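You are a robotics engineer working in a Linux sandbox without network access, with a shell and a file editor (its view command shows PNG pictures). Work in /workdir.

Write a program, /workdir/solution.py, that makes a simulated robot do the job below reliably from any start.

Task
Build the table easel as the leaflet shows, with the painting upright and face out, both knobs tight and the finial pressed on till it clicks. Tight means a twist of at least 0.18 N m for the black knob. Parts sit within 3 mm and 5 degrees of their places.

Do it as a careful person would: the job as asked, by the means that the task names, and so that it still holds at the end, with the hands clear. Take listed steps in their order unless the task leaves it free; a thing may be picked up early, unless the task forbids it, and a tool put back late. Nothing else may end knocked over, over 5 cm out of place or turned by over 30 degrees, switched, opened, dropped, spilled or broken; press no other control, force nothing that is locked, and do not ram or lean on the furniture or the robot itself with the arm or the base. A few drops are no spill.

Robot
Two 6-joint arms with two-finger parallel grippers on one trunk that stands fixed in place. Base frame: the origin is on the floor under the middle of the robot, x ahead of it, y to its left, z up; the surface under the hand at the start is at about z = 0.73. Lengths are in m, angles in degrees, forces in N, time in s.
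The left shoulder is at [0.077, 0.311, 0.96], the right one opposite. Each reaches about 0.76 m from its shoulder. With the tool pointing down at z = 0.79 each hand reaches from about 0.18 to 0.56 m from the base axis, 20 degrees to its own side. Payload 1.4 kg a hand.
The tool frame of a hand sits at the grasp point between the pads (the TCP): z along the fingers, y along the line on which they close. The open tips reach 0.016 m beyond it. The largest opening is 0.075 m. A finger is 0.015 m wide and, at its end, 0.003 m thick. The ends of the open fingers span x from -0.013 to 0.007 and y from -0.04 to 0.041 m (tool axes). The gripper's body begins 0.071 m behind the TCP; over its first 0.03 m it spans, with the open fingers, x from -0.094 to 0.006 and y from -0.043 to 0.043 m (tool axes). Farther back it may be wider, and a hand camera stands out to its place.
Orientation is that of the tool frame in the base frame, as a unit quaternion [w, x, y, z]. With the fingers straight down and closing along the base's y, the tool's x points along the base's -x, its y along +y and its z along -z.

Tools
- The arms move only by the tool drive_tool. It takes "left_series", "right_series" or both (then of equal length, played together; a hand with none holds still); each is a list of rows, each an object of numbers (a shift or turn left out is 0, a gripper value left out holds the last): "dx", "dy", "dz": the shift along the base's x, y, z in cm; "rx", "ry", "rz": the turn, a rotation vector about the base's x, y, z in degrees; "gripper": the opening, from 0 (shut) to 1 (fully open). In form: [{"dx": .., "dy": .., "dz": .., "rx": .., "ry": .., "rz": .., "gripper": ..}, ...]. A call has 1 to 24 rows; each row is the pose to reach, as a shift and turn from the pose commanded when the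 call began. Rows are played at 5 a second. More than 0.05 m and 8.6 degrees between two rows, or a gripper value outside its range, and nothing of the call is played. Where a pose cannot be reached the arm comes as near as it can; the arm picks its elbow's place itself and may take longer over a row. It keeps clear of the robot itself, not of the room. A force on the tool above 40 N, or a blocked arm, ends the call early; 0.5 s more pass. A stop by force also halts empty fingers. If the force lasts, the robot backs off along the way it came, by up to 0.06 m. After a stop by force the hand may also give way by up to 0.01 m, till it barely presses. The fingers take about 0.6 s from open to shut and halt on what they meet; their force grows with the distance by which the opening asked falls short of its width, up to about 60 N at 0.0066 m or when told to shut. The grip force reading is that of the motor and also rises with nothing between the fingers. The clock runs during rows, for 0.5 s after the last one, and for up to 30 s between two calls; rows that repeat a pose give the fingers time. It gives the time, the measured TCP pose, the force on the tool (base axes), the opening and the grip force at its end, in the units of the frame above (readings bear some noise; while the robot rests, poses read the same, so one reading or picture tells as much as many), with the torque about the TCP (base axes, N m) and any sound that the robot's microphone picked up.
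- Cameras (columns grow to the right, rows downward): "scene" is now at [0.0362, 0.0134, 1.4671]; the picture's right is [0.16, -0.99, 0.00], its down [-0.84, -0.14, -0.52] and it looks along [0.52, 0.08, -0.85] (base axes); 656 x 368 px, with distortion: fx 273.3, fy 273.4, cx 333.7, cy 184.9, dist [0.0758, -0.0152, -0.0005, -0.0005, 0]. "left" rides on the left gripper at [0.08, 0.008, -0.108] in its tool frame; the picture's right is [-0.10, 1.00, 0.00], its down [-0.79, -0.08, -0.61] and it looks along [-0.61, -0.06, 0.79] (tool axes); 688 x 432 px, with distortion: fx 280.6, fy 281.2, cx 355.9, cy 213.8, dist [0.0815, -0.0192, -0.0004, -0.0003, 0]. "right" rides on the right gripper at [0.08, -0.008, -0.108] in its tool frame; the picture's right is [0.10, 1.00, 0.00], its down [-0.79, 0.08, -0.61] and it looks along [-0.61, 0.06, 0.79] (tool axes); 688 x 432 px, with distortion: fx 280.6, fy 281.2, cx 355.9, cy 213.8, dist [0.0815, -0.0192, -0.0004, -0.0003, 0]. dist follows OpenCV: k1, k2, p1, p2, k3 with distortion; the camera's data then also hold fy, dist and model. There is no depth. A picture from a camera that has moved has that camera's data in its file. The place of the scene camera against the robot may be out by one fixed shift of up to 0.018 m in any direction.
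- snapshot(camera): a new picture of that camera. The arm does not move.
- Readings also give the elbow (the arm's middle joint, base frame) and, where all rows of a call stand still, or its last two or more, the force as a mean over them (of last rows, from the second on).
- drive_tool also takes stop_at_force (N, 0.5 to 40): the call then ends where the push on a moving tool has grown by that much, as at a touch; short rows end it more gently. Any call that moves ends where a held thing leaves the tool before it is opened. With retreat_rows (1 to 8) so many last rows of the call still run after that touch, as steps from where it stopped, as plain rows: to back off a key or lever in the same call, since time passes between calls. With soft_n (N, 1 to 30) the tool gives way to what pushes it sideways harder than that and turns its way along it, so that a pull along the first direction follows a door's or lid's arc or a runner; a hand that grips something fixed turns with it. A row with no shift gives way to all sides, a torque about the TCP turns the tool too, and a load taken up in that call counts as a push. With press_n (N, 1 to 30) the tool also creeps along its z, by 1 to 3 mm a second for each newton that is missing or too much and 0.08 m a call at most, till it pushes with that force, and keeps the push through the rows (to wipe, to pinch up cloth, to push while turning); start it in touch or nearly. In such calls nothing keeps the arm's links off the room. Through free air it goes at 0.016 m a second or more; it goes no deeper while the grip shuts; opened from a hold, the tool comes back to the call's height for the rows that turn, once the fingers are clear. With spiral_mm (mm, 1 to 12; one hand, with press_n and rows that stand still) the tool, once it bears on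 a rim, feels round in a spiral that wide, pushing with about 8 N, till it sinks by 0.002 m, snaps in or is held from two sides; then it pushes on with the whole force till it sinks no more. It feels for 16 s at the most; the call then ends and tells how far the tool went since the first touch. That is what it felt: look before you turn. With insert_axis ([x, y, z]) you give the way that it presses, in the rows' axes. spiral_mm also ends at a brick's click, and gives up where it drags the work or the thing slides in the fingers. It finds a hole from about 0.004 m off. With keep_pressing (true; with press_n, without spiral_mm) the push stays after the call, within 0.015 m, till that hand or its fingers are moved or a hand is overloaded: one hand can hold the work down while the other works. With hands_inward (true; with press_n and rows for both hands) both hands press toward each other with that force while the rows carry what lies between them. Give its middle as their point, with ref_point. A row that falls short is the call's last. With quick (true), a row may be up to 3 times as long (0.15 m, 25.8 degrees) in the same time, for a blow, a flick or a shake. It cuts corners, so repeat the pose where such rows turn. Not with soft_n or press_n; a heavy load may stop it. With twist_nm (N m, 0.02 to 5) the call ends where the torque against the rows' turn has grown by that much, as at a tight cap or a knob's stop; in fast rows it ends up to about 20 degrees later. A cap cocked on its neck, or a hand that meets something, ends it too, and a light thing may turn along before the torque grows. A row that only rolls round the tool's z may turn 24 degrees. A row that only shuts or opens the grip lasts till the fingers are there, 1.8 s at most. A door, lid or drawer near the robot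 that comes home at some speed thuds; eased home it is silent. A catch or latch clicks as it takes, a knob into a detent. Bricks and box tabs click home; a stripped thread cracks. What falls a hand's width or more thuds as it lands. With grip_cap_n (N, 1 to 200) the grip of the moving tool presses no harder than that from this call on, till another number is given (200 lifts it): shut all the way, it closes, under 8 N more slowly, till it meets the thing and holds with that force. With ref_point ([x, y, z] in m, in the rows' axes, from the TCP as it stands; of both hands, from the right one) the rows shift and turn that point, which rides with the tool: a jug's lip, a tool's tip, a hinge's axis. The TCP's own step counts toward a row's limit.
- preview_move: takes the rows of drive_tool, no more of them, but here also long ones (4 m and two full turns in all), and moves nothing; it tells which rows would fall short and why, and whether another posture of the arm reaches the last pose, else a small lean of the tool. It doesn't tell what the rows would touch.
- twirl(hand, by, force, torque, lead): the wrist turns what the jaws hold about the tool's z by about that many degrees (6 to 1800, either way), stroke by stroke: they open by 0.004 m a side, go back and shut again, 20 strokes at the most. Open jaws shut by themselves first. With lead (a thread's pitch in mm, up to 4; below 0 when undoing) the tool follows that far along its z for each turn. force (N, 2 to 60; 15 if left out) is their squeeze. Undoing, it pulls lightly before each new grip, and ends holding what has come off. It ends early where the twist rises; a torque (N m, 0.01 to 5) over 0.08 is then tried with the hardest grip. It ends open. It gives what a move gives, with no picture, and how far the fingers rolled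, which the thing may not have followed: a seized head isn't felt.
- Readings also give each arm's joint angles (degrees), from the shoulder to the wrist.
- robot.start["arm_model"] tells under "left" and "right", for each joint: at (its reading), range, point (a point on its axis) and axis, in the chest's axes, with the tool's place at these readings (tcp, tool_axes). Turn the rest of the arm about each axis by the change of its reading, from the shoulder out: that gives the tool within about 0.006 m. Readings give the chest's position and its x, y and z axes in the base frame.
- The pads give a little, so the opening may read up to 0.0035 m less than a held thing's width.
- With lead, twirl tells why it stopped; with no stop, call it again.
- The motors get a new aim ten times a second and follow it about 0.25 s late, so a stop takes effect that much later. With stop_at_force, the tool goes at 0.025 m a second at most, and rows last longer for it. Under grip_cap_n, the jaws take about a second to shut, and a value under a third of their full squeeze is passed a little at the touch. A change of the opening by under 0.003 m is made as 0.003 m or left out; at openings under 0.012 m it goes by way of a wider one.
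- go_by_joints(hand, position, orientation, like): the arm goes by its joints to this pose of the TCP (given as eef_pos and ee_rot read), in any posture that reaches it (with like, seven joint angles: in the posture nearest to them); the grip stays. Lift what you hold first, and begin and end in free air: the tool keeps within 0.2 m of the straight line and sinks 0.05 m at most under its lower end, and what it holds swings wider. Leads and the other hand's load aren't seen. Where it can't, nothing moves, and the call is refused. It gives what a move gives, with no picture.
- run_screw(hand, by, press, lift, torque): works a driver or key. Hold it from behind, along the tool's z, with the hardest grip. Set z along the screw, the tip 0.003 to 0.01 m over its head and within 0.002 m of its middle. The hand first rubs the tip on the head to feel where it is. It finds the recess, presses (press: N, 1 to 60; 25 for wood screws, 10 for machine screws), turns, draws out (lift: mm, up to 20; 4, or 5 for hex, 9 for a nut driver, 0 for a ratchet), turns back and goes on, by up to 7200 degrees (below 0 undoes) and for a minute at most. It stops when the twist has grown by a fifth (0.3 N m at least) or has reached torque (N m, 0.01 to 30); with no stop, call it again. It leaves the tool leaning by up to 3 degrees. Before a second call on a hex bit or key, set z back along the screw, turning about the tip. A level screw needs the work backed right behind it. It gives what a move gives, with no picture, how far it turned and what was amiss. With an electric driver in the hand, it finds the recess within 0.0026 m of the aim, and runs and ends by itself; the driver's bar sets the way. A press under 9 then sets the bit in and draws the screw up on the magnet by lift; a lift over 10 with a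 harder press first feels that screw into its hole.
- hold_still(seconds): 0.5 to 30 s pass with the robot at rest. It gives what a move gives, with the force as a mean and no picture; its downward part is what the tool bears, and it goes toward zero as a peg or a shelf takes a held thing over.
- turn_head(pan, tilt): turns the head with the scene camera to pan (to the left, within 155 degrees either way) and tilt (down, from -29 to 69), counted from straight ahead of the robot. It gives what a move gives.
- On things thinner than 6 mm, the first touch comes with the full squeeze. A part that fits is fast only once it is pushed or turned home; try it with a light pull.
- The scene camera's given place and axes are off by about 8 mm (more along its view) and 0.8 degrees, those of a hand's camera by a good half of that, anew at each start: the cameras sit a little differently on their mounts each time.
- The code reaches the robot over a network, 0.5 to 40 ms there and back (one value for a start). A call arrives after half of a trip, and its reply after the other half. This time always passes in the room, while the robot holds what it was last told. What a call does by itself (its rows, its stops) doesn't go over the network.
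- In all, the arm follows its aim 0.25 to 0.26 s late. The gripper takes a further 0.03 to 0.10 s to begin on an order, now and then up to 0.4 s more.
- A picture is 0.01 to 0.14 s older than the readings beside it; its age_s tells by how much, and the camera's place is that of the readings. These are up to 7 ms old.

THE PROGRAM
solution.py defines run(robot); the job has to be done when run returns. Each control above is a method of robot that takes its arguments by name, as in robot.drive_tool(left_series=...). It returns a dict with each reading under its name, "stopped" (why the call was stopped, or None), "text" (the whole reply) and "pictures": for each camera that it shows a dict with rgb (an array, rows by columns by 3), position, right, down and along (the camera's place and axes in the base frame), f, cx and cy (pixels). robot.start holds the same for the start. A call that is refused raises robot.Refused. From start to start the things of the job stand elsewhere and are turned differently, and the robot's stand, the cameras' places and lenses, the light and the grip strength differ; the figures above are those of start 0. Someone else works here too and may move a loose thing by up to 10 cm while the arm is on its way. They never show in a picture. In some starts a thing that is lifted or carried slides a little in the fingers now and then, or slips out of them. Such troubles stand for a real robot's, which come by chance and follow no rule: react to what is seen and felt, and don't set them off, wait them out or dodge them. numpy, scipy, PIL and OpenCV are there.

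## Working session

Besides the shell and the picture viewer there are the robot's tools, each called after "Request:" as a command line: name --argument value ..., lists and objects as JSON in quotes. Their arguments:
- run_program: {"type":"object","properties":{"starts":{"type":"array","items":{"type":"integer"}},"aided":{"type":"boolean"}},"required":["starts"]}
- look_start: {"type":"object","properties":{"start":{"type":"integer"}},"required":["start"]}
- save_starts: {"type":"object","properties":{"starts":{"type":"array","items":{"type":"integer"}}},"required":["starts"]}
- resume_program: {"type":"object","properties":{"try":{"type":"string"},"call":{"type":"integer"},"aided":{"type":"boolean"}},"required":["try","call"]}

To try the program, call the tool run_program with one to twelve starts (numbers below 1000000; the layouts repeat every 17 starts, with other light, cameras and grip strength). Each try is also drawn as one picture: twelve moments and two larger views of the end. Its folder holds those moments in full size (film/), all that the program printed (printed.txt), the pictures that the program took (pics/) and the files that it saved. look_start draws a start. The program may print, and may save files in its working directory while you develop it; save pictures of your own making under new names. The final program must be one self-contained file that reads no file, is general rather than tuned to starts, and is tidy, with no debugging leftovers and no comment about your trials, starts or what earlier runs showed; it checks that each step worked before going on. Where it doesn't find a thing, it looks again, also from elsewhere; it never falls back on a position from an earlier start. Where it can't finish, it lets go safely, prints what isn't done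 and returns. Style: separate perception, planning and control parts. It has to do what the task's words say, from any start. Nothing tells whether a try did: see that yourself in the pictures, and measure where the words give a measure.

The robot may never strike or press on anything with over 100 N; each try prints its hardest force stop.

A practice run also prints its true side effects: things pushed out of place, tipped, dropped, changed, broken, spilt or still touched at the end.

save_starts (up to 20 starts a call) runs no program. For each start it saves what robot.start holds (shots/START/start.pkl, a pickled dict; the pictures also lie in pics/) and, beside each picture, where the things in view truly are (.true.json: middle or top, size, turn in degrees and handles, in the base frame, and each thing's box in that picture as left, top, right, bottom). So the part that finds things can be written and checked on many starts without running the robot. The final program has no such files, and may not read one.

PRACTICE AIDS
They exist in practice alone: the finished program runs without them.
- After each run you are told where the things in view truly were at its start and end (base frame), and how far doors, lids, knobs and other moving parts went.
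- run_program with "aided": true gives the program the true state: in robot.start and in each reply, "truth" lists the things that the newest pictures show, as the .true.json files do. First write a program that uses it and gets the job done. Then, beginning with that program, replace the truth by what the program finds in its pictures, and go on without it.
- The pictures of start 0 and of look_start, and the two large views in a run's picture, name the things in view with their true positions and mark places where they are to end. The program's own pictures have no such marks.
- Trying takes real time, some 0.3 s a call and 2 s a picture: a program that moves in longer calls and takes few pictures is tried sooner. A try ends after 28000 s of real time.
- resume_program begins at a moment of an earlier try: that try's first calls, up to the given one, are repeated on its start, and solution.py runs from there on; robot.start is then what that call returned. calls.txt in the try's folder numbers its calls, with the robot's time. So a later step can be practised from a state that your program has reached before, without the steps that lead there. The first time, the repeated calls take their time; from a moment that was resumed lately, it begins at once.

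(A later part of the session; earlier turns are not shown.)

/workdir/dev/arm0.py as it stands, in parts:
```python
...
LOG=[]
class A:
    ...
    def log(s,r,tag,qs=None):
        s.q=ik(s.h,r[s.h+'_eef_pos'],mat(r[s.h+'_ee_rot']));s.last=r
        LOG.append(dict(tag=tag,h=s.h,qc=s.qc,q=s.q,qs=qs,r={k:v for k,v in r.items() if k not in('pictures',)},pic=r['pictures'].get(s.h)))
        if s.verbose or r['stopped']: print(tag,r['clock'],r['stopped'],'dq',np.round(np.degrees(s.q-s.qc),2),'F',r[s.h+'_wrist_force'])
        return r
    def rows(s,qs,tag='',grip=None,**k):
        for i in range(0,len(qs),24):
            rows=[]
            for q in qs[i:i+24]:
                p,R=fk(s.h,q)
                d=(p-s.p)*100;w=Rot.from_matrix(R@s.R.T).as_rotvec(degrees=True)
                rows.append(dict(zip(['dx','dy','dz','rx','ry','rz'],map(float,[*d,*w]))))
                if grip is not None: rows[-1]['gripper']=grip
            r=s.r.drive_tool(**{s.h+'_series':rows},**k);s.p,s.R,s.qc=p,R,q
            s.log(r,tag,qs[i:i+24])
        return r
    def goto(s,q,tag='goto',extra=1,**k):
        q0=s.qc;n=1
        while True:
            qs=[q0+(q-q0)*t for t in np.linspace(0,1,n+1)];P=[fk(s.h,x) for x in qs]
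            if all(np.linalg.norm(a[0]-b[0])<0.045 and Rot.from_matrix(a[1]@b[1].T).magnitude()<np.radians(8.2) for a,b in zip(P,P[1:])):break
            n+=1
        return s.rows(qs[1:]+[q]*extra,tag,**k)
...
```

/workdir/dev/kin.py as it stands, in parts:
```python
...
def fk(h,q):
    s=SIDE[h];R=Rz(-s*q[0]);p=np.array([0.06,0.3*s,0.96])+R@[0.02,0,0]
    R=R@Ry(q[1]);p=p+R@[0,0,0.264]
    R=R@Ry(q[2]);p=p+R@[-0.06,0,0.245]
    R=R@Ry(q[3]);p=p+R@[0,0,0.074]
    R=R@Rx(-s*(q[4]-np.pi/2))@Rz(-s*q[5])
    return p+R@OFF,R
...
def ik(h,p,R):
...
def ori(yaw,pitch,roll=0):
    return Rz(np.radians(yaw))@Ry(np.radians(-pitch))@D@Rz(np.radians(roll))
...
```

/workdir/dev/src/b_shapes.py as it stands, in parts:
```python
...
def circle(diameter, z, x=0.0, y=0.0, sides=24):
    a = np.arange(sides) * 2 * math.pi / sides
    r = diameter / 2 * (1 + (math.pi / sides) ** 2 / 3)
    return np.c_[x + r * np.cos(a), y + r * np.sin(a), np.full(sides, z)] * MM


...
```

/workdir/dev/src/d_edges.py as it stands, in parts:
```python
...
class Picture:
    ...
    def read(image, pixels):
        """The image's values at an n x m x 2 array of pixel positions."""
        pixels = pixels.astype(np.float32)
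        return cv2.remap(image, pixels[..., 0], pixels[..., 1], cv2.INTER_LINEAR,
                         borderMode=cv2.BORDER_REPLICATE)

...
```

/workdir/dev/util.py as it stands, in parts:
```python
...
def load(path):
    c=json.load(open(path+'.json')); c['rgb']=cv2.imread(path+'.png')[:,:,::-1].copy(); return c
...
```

View /tmp/a0.png

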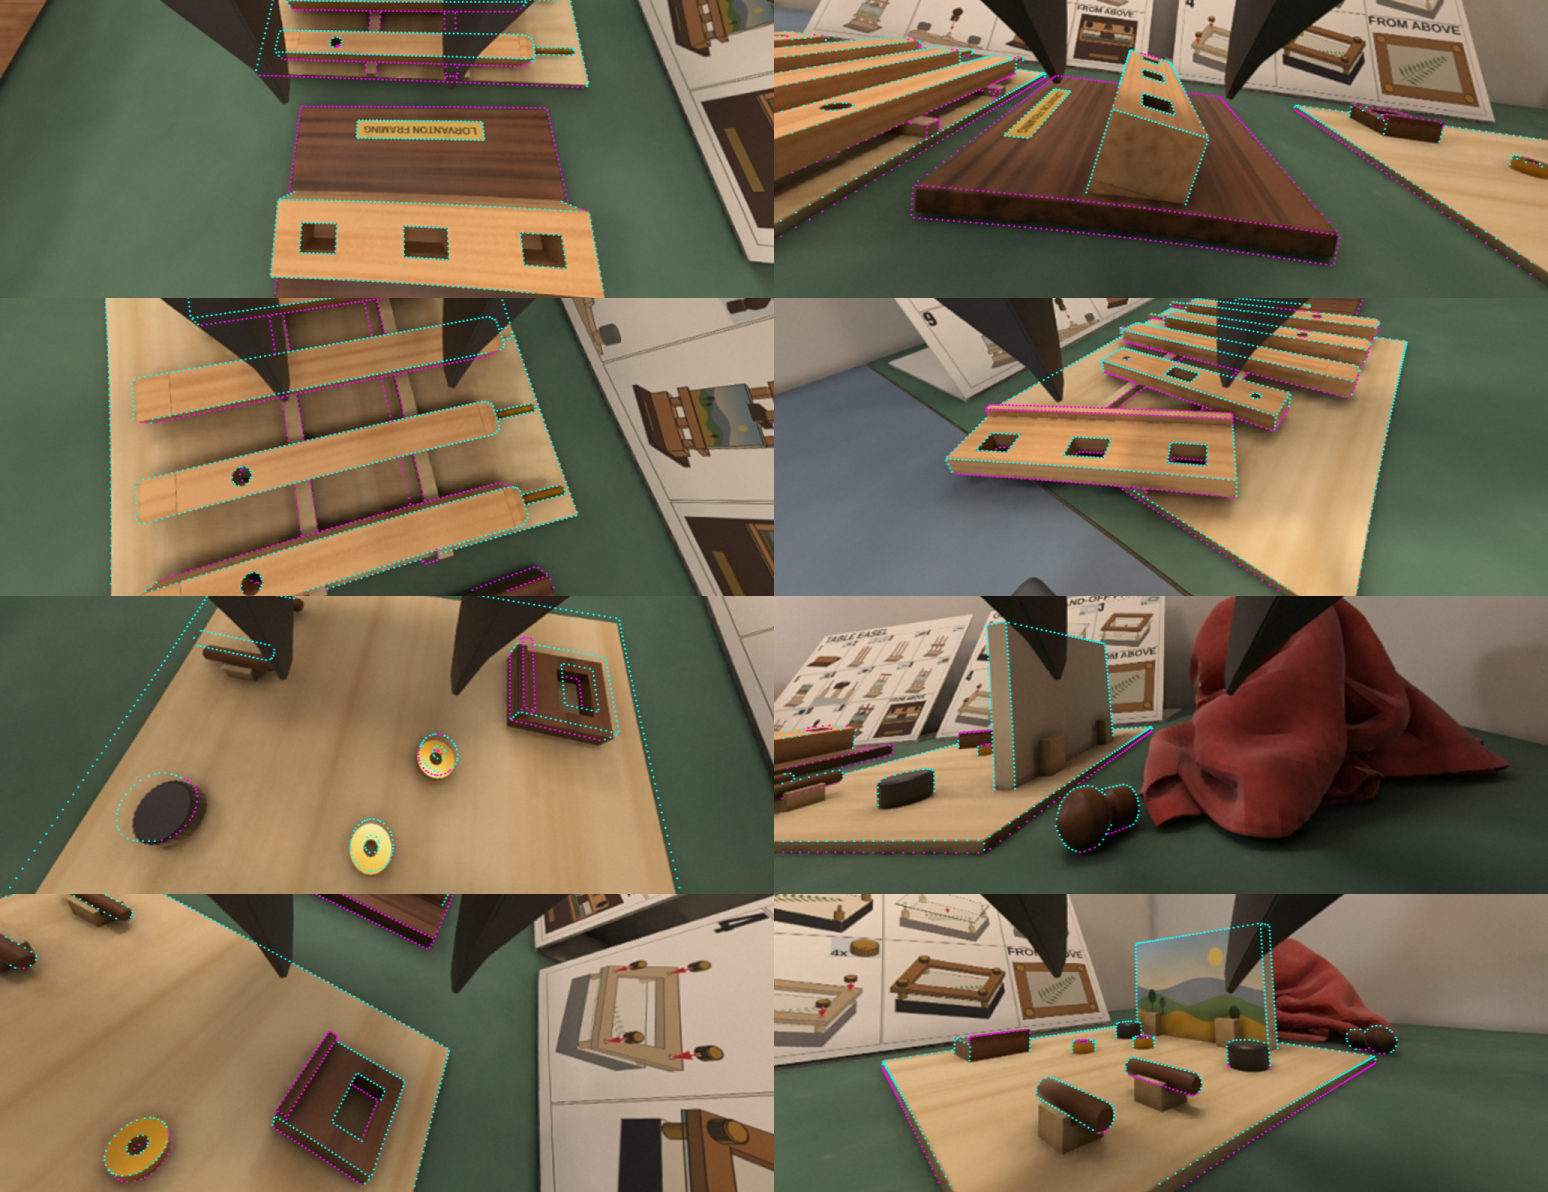

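```bash
cd /workdir
(cat dev/kin.py dev/arm0.py; cat <<'EOF'
def run(robot):
    rng=np.random.default_rng(0)
    a=A(robot,'right')
    q0=ik('right',[0.36,-0.15,0.97],ori(20,10))
    a.goto(q0,extra=3)
    for k in range(10):
        a.rows([q0+np.radians(2.5)*(1 if k<5 else -1)]*2,'away')
        a.rows([q0]*2,'back')
    for amp in [1.5,2.0,2.4]:
        a.rows([q0+np.radians(amp)*(1-i/23)*(-1)**(i//2) for i in range(24)],'dither2')
    for amp in [2.0,2.4]:
        a.rows([q0+np.radians(amp)*(1-i/23)*(-1)**(i//3) for i in range(24)],'dither3')
    base=np.array([0.5,1.4,1.2,0.9,0.9,0.9])
    for k in range(70):
        c=a.q.copy();a.rows([c],'centre');c=a.q.copy()
        amp=np.radians(base*rng.uniform(1.0,2.2,6))*np.where(rng.random(6)<0.5+np.degrees(q0-c)*0.3,1,-1)
        while np.linalg.norm(fk('right',c+amp)[0]-fk('right',c)[0])>0.04: amp*=0.9
        a.rows([c+amp,c],'pulse')
    for k in range(50):
        c=a.q.copy();a.rows([c],'centre');c=a.q.copy()
        amp=np.radians(base*rng.uniform(0.8,2.0,6))*np.where(rng.random(6)<0.5+np.degrees(q0-c)*0.3,1,-1)
        a.rows([c+amp]*2,'step')
    pickle.dump(LOG,open('log.pkl','wb'))
EOF
) > solution.py; cat > dev/fric.py <<'EOF'
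import pickle,numpy as np,sys,cv2
np.set_printoptions(precision=2,suppress=True,linewidth=170)
W=260;H=260;rows=[]
for run in sys.argv[1:]:
    A=pickle.load(open(f'/workdir/runs/{run}/log.pkl','rb'))
    for l in A:
        if l['tag'] in('back','dither2','dither3'): print(l['tag'],np.degrees(l['q']-l['qc']))
    for tag in['pulse','step']:
        D=np.degrees([(l['qs'][0]-p['q'],l['q']-p['q']) for p,l in zip(A,A[1:]) if l['tag']==tag]);ims=[]
        for j in range(6):
            im=np.full((H,W,3),255,np.uint8)
            for v in np.arange(0,3.3,0.5): cv2.line(im,(int(v*80),0),(int(v*80),H),(200,200,200));cv2.line(im,(0,int(H-20-v*160)),(W,int(H-20-v*160)),(200,200,200))
            for a,d in D[:,:,j]: cv2.circle(im,(int(abs(a)*80),int(H-20-d*np.sign(a)*160)),3,(255,0,0) if a>0 else (0,0,255),-1)
            im[:,0]=0;im[0]=0;ims.append(im)
        rows.append(np.hstack(ims))
cv2.imwrite('/tmp/a0.png',np.vstack(rows))
EOF
```

```text
(no output)
```

Request:
run_program --starts '[0,1]'

```text
start 0: the program crashed; ended at 22 s after 22 calls; force stops 0; side effects: none; picture: runs/009_start0/film.png
truly, at the start (base frame, m): easel base middle [0.535, 0.11, 0.756], turned -178.0 degrees; easel upright middle [0.531, 0.245, 0.752], turned -91.0 degrees; stop peg middle [0.433, -0.109, 0.749], turned -90.0 degrees; brass collar middle [0.539, -0.242, 0.74], turned -20.0 degrees; easel upright middle [0.532, 0.299, 0.752], turned -91.0 degrees; stop peg middle [0.433, -0.159, 0.749], turned -90.0 degrees; brass collar middle [0.565, -0.194, 0.74], turned -63.0 degrees; easel mast middle [0.534, 0.355, 0.752], turned -91.0 degrees; easel ledge middle [0.539, 0.519, 0.754], turned 26.0 degrees; top rail middle [0.529, 0.418, 0.751],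 turned -1.0 degrees; landscape painting middle [0.533, -0.309, 0.791], turned 180.0 degrees; canvas holder middle [0.63, -0.139, 0.746], turned 90.0 degrees; black knob middle [0.592, -0.267, 0.744], turned -49.0 degrees; black knob middle [0.436, -0.248, 0.744], turned -159.0 degrees; walnut finial middle [0.399, -0.396, 0.741], turned 69.0 degrees; red team shirt middle [0.516, -0.489, 0.765], its own corners (two of the hem, then the upper outer ends) [[0.436, -0.483, 0.732], [0.515, -0.463, 0.731], [0.534, -0.587, 0.731], [0.456, -0.416, 0.733]], the middle of its top edge [0.608, -0.541, 0.732], 18% lying open
truly, at the end (base frame, m): easel base middle [0.535, 0.11, 0.756], turned -178.0 degrees; easel upright middle [0.531, 0.245, 0.752], turned -91.0 degrees; stop peg middle [0.433, -0.109, 0.749], turned -90.0 degrees; brass collar middle [0.539, -0.242, 0.74], turned -20.0 degrees; easel upright middle [0.532, 0.299, 0.752], turned -91.0 degrees; stop peg middle [0.433, -0.159, 0.749], turned -90.0 degrees; brass collar middle [0.565, -0.194, 0.74], turned -63.0 degrees; easel mast middle [0.534, 0.355, 0.752], turned -91.0 degrees; easel ledge middle [0.539, 0.519, 0.754], turned 26.0 degrees; top rail middle [0.529, 0.418, 0.751], turned -1.0 degrees; landscape painting middle [0.533, -0.309, 0.791], turned 180.0 degrees; canvas holder middle [0.63, -0.139, 0.746], turned 90.0 degrees; black knob middle [0.592, -0.267, 0.744], turned -49.0 degrees; black knob middle [0.436, -0.248, 0.744], turned -159.0 degrees; walnut finial middle [0.399, -0.396, 0.741], turned 69.0 degrees; fittings board middle [0.533, -0.209, 0.745], turned -90.0 degrees
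Traceback (most recent call last):
  File "solution.py", line 79, in run
    a.rows([q0+np.radians(amp)*(1-i/23)*(-1)**(i//2) for i in range(24)],'dither2')
    ~~~~~~^^^^^^^^^^^^^^^^^^^^^^^^^^^^^^^^^^^^^^^^^^^^^^^^^^^^^^^^^^^^^^^^^^^^^^^^^
  File "solution.py", line 58, in rows
    r=s.r.drive_tool(**{s.h+'_series':rows},**k);s.p,s.R,s.qc=p,R,q
Refused: row 3 steps farther than a row can; nothing moved

start 1: the program crashed; ended at 20 s after 22 calls; force stops 0; side effects: none; picture: runs/009_start1/film.png
truly, at the start (base frame, m): easel base middle [0.52, 0.063, 0.756], turned 80.0 degrees; easel upright middle [0.549, 0.236, 0.752], turned -86.0 degrees; stop peg middle [0.433, -0.109, 0.749], turned -90.0 degrees; brass collar middle [0.517, -0.147, 0.74], turned 167.0 degrees; easel upright middle [0.545, 0.289, 0.752], turned -86.0 degrees; stop peg middle [0.433, -0.159, 0.749], turned -90.0 degrees; brass collar middle [0.394, -0.249, 0.74], turned -120.0 degrees; easel mast middle [0.542, 0.345, 0.752], turned -86.0 degrees; easel ledge middle [0.595, 0.516, 0.752], turned 34.0 degrees; top rail middle [0.531, 0.408, 0.751], turned 4.0 degrees; landscape painting middle [0.533, -0.309, 0.791], turned 180.0 degrees; canvas holder middle [0.63, -0.139, 0.746], turned 90.0 degrees; black knob middle [0.485, -0.225, 0.744], turned -34.0 degrees; walnut finial middle [0.365, -0.392, 0.741], turned 95.0 degrees; shipping label middle [0.383, 0.661, 0.805], turned -90.0 degrees; fittings board middle [0.533, -0.209, 0.745], turned -90.0 degrees
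truly, at the end (base frame, m): easel base middle [0.52, 0.063, 0.756], turned 80.0 degrees; easel upright middle [0.549, 0.236, 0.752], turned -86.0 degrees; stop peg middle [0.433, -0.109, 0.749], turned -90.0 degrees; brass collar middle [0.517, -0.147, 0.74], turned 167.0 degrees; easel upright middle [0.545, 0.289, 0.752], turned -86.0 degrees; stop peg middle [0.433, -0.159, 0.749], turned -90.0 degrees; brass collar middle [0.394, -0.249, 0.74], turned -120.0 degrees; easel mast middle [0.542, 0.345, 0.752], turned -86.0 degrees; easel ledge middle [0.595, 0.516, 0.752], turned 34.0 degrees; top rail middle [0.531, 0.408, 0.751], turned 4.0 degrees; landscape painting middle [0.533, -0.309, 0.791], turned 180.0 degrees; canvas holder middle [0.63, -0.139, 0.746], turned 90.0 degrees; black knob middle [0.576, -0.357, 0.742], turned 177.0 degrees; black knob middle [0.485, -0.225, 0.744], turned -34.0 degrees; walnut finial middle [0.365, -0.392, 0.741], turned 95.0 degrees; shipping label middle [0.383, 0.661, 0.805], turned -90.0 degrees
Traceback (most recent call last):
  File "solution.py", line 79, in run
    a.rows([q0+np.radians(amp)*(1-i/23)*(-1)**(i//2) for i in range(24)],'dither2')
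    ~~~~~~^^^^^^^^^^^^^^^^^^^^^^^^^^^^^^^^^^^^^^^^^^^^^^^^^^^^^^^^^^^^^^^^^^^^^^^^^
  File "solution.py", line 58, in rows
    r=s.r.drive_tool(**{s.h+'_series':rows},**k);s.p,s.R,s.qc=p,R,q
Refused: row 3 steps farther than a row can; nothing moved
```

```bash
cd /workdir; python3 dev/fric.py 009_start0 009_start1
```

```text
Traceback (most recent call last):
  File "/workdir/dev/fric.py", line 5, in <module>
    A=pickle.load(open(f'/workdir/runs/{run}/log.pkl','rb'))
                  ~~~~^^^^^^^^^^^^^^^^^^^^^^^^^^^^^^^^^^^^^
FileNotFoundError: [Errno 2] No such file or directory: '/workdir/runs/009_start0/log.pkl'
```

View /tmp/a0.png

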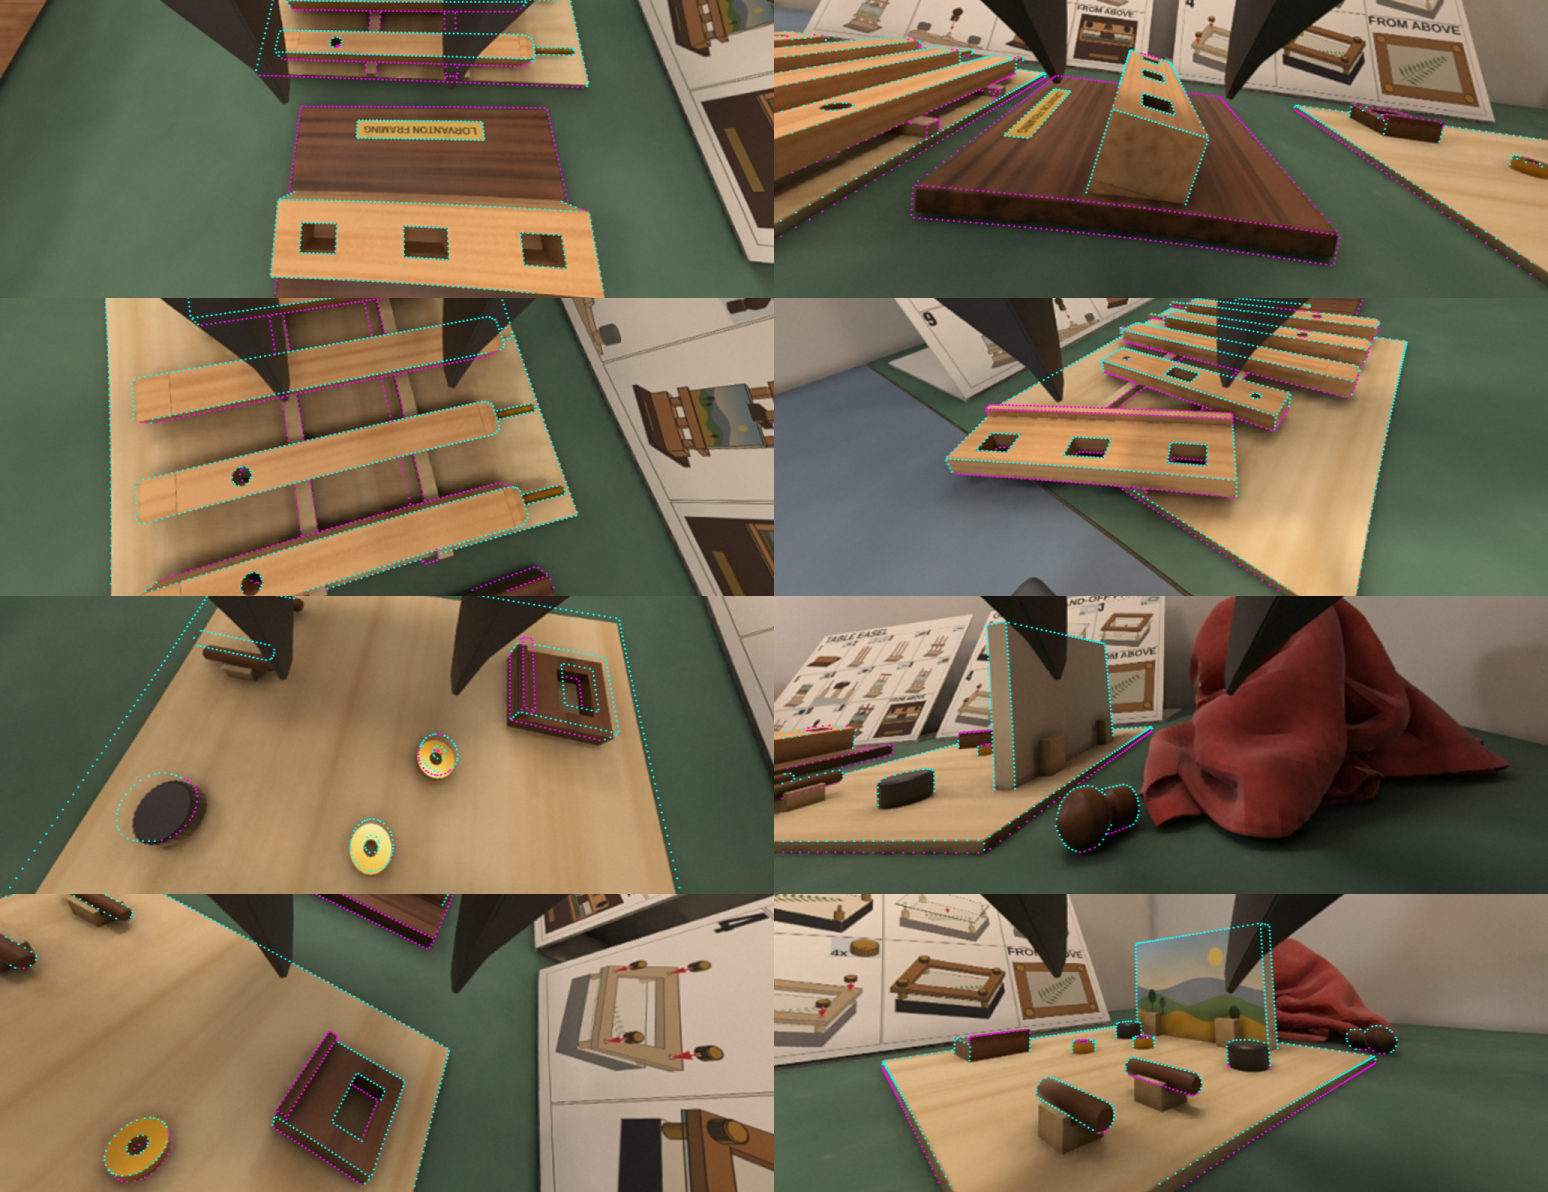

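```bash
cd /workdir; python3 - <<'EOF'
for f in ['dev/arm0.py','solution.py']:
    s=open(f).read()
    s=s.replace("        for i in range(0,len(qs),24):\n","""        out=[];prev=s.qc
        for q in qs:
            a,b=fk(s.h,prev),fk(s.h,q);n=int(max(np.linalg.norm(a[0]-b[0])/0.047,Rot.from_matrix(a[1]@b[1].T).magnitude()/np.radians(8.4)))+1
            out+=[prev+(q-prev)*(j+1)/n for j in range(n)];prev=q
        qs=out
        for i in range(0,len(qs),24):
""")
    s=s.replace("q0+np.radians(amp)*(1-i/23)","q0+np.radians(amp)*np.array([0.5,1.1,-1,0.8,0.8,0.8])*(1-i/23)").replace("q0+np.radians(2.5)*","q0+np.radians([2,3.5,-3,2.5,2.5,2.5])*")
    open(f,'w').write(s)
EOF
```

```text
(no output)
```

Request:
run_program --starts '[1]'

```text
start 1: the program ran to its end; ended at 245 s after 266 calls; force stops 0; side effects: none; picture: runs/010_start1/film.png
truly, at the start (base frame, m): easel base middle [0.52, 0.063, 0.756], turned 80.0 degrees; easel upright middle [0.549, 0.236, 0.752], turned -86.0 degrees; stop peg middle [0.433, -0.109, 0.749], turned -90.0 degrees; brass collar middle [0.517, -0.147, 0.74], turned 167.0 degrees; easel upright middle [0.545, 0.289, 0.752], turned -86.0 degrees; stop peg middle [0.433, -0.159, 0.749], turned -90.0 degrees; brass collar middle [0.394, -0.249, 0.74], turned -120.0 degrees; easel mast middle [0.542, 0.345, 0.752], turned -86.0 degrees; easel ledge middle [0.595, 0.516, 0.752], turned 34.0 degrees; top rail middle [0.531, 0.408, 0.751], turned 4.0 degrees; landscape painting middle [0.533, -0.309, 0.791], turned 180.0 degrees; canvas holder middle [0.63, -0.139, 0.746], turned 90.0 degrees; black knob middle [0.485, -0.225, 0.744], turned -34.0 degrees; walnut finial middle [0.365, -0.392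, 0.741], turned 95.0 degrees; shipping label middle [0.383, 0.661, 0.805], turned -90.0 degrees; fittings board middle [0.533, -0.209, 0.745], turned -90.0 degrees
truly, at the end (base frame, m): easel base middle [0.52, 0.063, 0.756], turned 80.0 degrees; easel upright middle [0.549, 0.236, 0.752], turned -86.0 degrees; stop peg middle [0.433, -0.109, 0.749], turned -90.0 degrees; brass collar middle [0.517, -0.147, 0.74], turned 167.0 degrees; easel upright middle [0.545, 0.289, 0.752], turned -86.0 degrees; stop peg middle [0.433, -0.159, 0.749], turned -90.0 degrees; brass collar middle [0.394, -0.249, 0.74], turned -120.0 degrees; easel mast middle [0.542, 0.345, 0.752], turned -86.0 degrees; easel ledge middle [0.595, 0.516, 0.752], turned 34.0 degrees; top rail middle [0.531, 0.408, 0.751], turned 4.0 degrees; landscape painting middle [0.533, -0.309, 0.791], turned 180.0 degrees; canvas holder middle [0.63, -0.139, 0.746], turned 90.0 degrees; black knob middle [0.576, -0.357, 0.742], turned 177.0 degrees; black knob middle [0.485, -0.225, 0.744], turned -34.0 degrees; walnut finial middle [0.365, -0.392, 0.741], turned 95.0 degrees; shipping label middle [0.383, 0.661, 0.805], turned -90.0 degrees
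```

```bash
cd /workdir; rm /tmp/a0.png; python3 dev/fric.py 010_start1
```

```text
back [ 0.44  1.52 -0.79  0.91  0.82  0.64]
back [ 0.53  1.53 -0.92  0.99  1.07  0.6 ]
back [ 0.38  1.02 -0.46  0.58  0.72  0.58]
back [ 0.49  1.65 -1.08  1.    0.97  0.81]
back [ 0.47  1.25 -0.59  0.62  0.82  0.77]
back [-0.34 -1.54  1.67 -1.03 -0.67 -0.87]
back [-0.42 -1.6   1.74 -1.09 -0.8  -0.97]
back [-0.3  -1.23  1.32 -0.91 -0.82 -0.95]
back [-0.37 -0.96  0.94 -0.62 -0.63 -0.9 ]
back [-0.44 -1.23  1.57 -1.16 -0.83 -0.96]
dither2 [ 0.03  0.19  0.06  0.07 -0.09 -0.19]
dither2 [ 0.08  0.43  0.05 -0.13  0.04 -0.03]
dither2 [ 0.06  0.28  0.38 -0.05  0.1   0.19]
dither3 [ 0.11  0.01  0.59 -0.13  0.   -0.12]
dither3 [ 0.09  0.27  0.12  0.04 -0.12 -0.24]
```

View /tmp/a0.png

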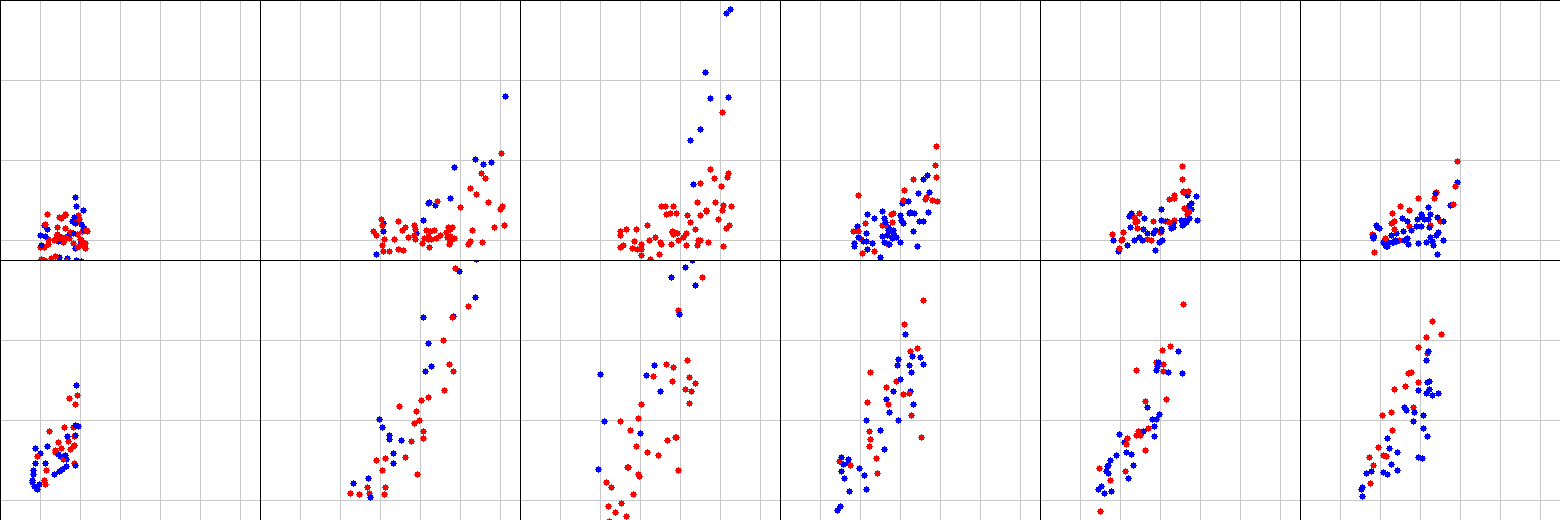

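```bash
cd /workdir && ls -la . dev dev/src runs && wc -l dev/*.py dev/src/*.py
```

```text
.:
total 40
drwxr-xr-x  7 agent agent 4096 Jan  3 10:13 .
drwxr-xr-x 22 root  root  4096 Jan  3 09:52 ..
drwxr-xr-x  3 agent agent 4096 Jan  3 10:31 dev
drwxr-xr-x  2 agent agent 4096 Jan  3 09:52 pics
drwxr-xr-x 13 agent agent 4096 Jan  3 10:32 runs
drwxr-xr-x 19 agent agent 4096 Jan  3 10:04 shots
-rw-r--r--  1 agent agent 5085 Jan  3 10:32 solution.py
drwxr-xr-x  3 agent agent 4096 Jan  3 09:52 start0

dev:
total 1080
drwxr-xr-x 3 agent agent   4096 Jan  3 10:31 .
drwxr-xr-x 7 agent agent   4096 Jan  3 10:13 ..
-rw-r--r-- 1 agent agent   1926 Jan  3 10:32 arm0.py
-rw-r--r-- 1 agent agent   2567 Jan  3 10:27 armfit.py
-rw-r--r-- 1 agent agent   2037 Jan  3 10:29 dimfit.py
-rw-r--r-- 1 agent agent   3415 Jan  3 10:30 dimfit2.py
-rw-r--r-- 1 agent agent  16750 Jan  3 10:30 fit.pkl
-rw-r--r-- 1 agent agent    940 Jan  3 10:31 fric.py
-rw-r--r-- 1 agent agent   1356 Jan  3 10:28 gauge.py
-rw-r--r-- 1 agent agent   1969 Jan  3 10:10 kin.py
-rw-r--r-- 1 agent agent    809 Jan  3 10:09 kin0.py
-rw-r--r-- 1 agent agent    808 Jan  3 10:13 leaf.py
-rw-r--r-- 1 agent agent   3642 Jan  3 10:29 models0.py
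-rw-r--r-- 1 agent agent   1060 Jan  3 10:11 plan_views.py
-rw-r--r-- 1 agent agent   2212 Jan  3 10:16 plan_views2.py
-rw-r--r-- 1 agent agent   4430 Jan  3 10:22 sfm.py
-rw-r--r-- 1 agent agent 987584 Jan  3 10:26 sfm_008_start0.pkl
-rw-r--r-- 1 agent agent    643 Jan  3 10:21 sheet.py
drwxr-xr-x 2 agent agent   4096 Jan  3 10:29 src
-rw-r--r-- 1 agent agent    946 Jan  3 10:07 util.py
-rw-r--r-- 1 agent agent   8375 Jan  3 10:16 views.json
-rw-r--r-- 1 agent agent    469 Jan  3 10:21 zoom.py

dev/src:
total 32
drwxr-xr-x 2 agent agent 4096 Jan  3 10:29 .
drwxr-xr-x 3 agent agent 4096 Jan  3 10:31 ..
-rw-r--r-- 1 agent agent 2660 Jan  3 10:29 a_geometry.py
-rw-r--r-- 1 agent agent 5350 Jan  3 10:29 b_shapes.py
-rw-r--r-- 1 agent agent 8890 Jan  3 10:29 d_edges.py

runs:
total 52
drwxr-xr-x 13 agent agent 4096 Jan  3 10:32 .
drwxr-xr-x  7 agent agent 4096 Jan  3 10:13 ..
drwxr-xr-x  4 agent agent 4096 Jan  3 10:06 002_start0
drwxr-xr-x  4 agent agent 4096 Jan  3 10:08 003_start0
drwxr-xr-x  4 agent agent 4096 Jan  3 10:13 004_start0
drwxr-xr-x  4 agent agent 4096 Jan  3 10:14 005_start0
drwxr-xr-x  4 agent agent 4096 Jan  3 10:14 005_start1
drwxr-xr-x  4 agent agent 4096 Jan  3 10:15 006_start0
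drwxr-xr-x  4 agent agent 4096 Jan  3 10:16 007_start0
drwxr-xr-x  4 agent agent 4096 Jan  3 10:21 008_start0
drwxr-xr-x  4 agent agent 4096 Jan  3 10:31 009_start0
drwxr-xr-x  4 agent agent 4096 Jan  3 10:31 009_start1
drwxr-xr-x  4 agent agent 4096 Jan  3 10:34 010_start1
   35 dev/arm0.py
   41 dev/armfit.py
   25 dev/dimfit.py
   49 dev/dimfit2.py
   16 dev/fric.py
   24 dev/gauge.py
   39 dev/kin.py
   15 dev/kin0.py
   16 dev/leaf.py
   48 dev/models0.py
   20 dev/plan_views.py
   40 dev/plan_views2.py
   78 dev/sfm.py
   11 dev/sheet.py
   18 dev/util.py
    9 dev/zoom.py
  118 dev/src/a_geometry.py
  115 dev/src/b_shapes.py
  177 dev/src/d_edges.py
  894 total
```

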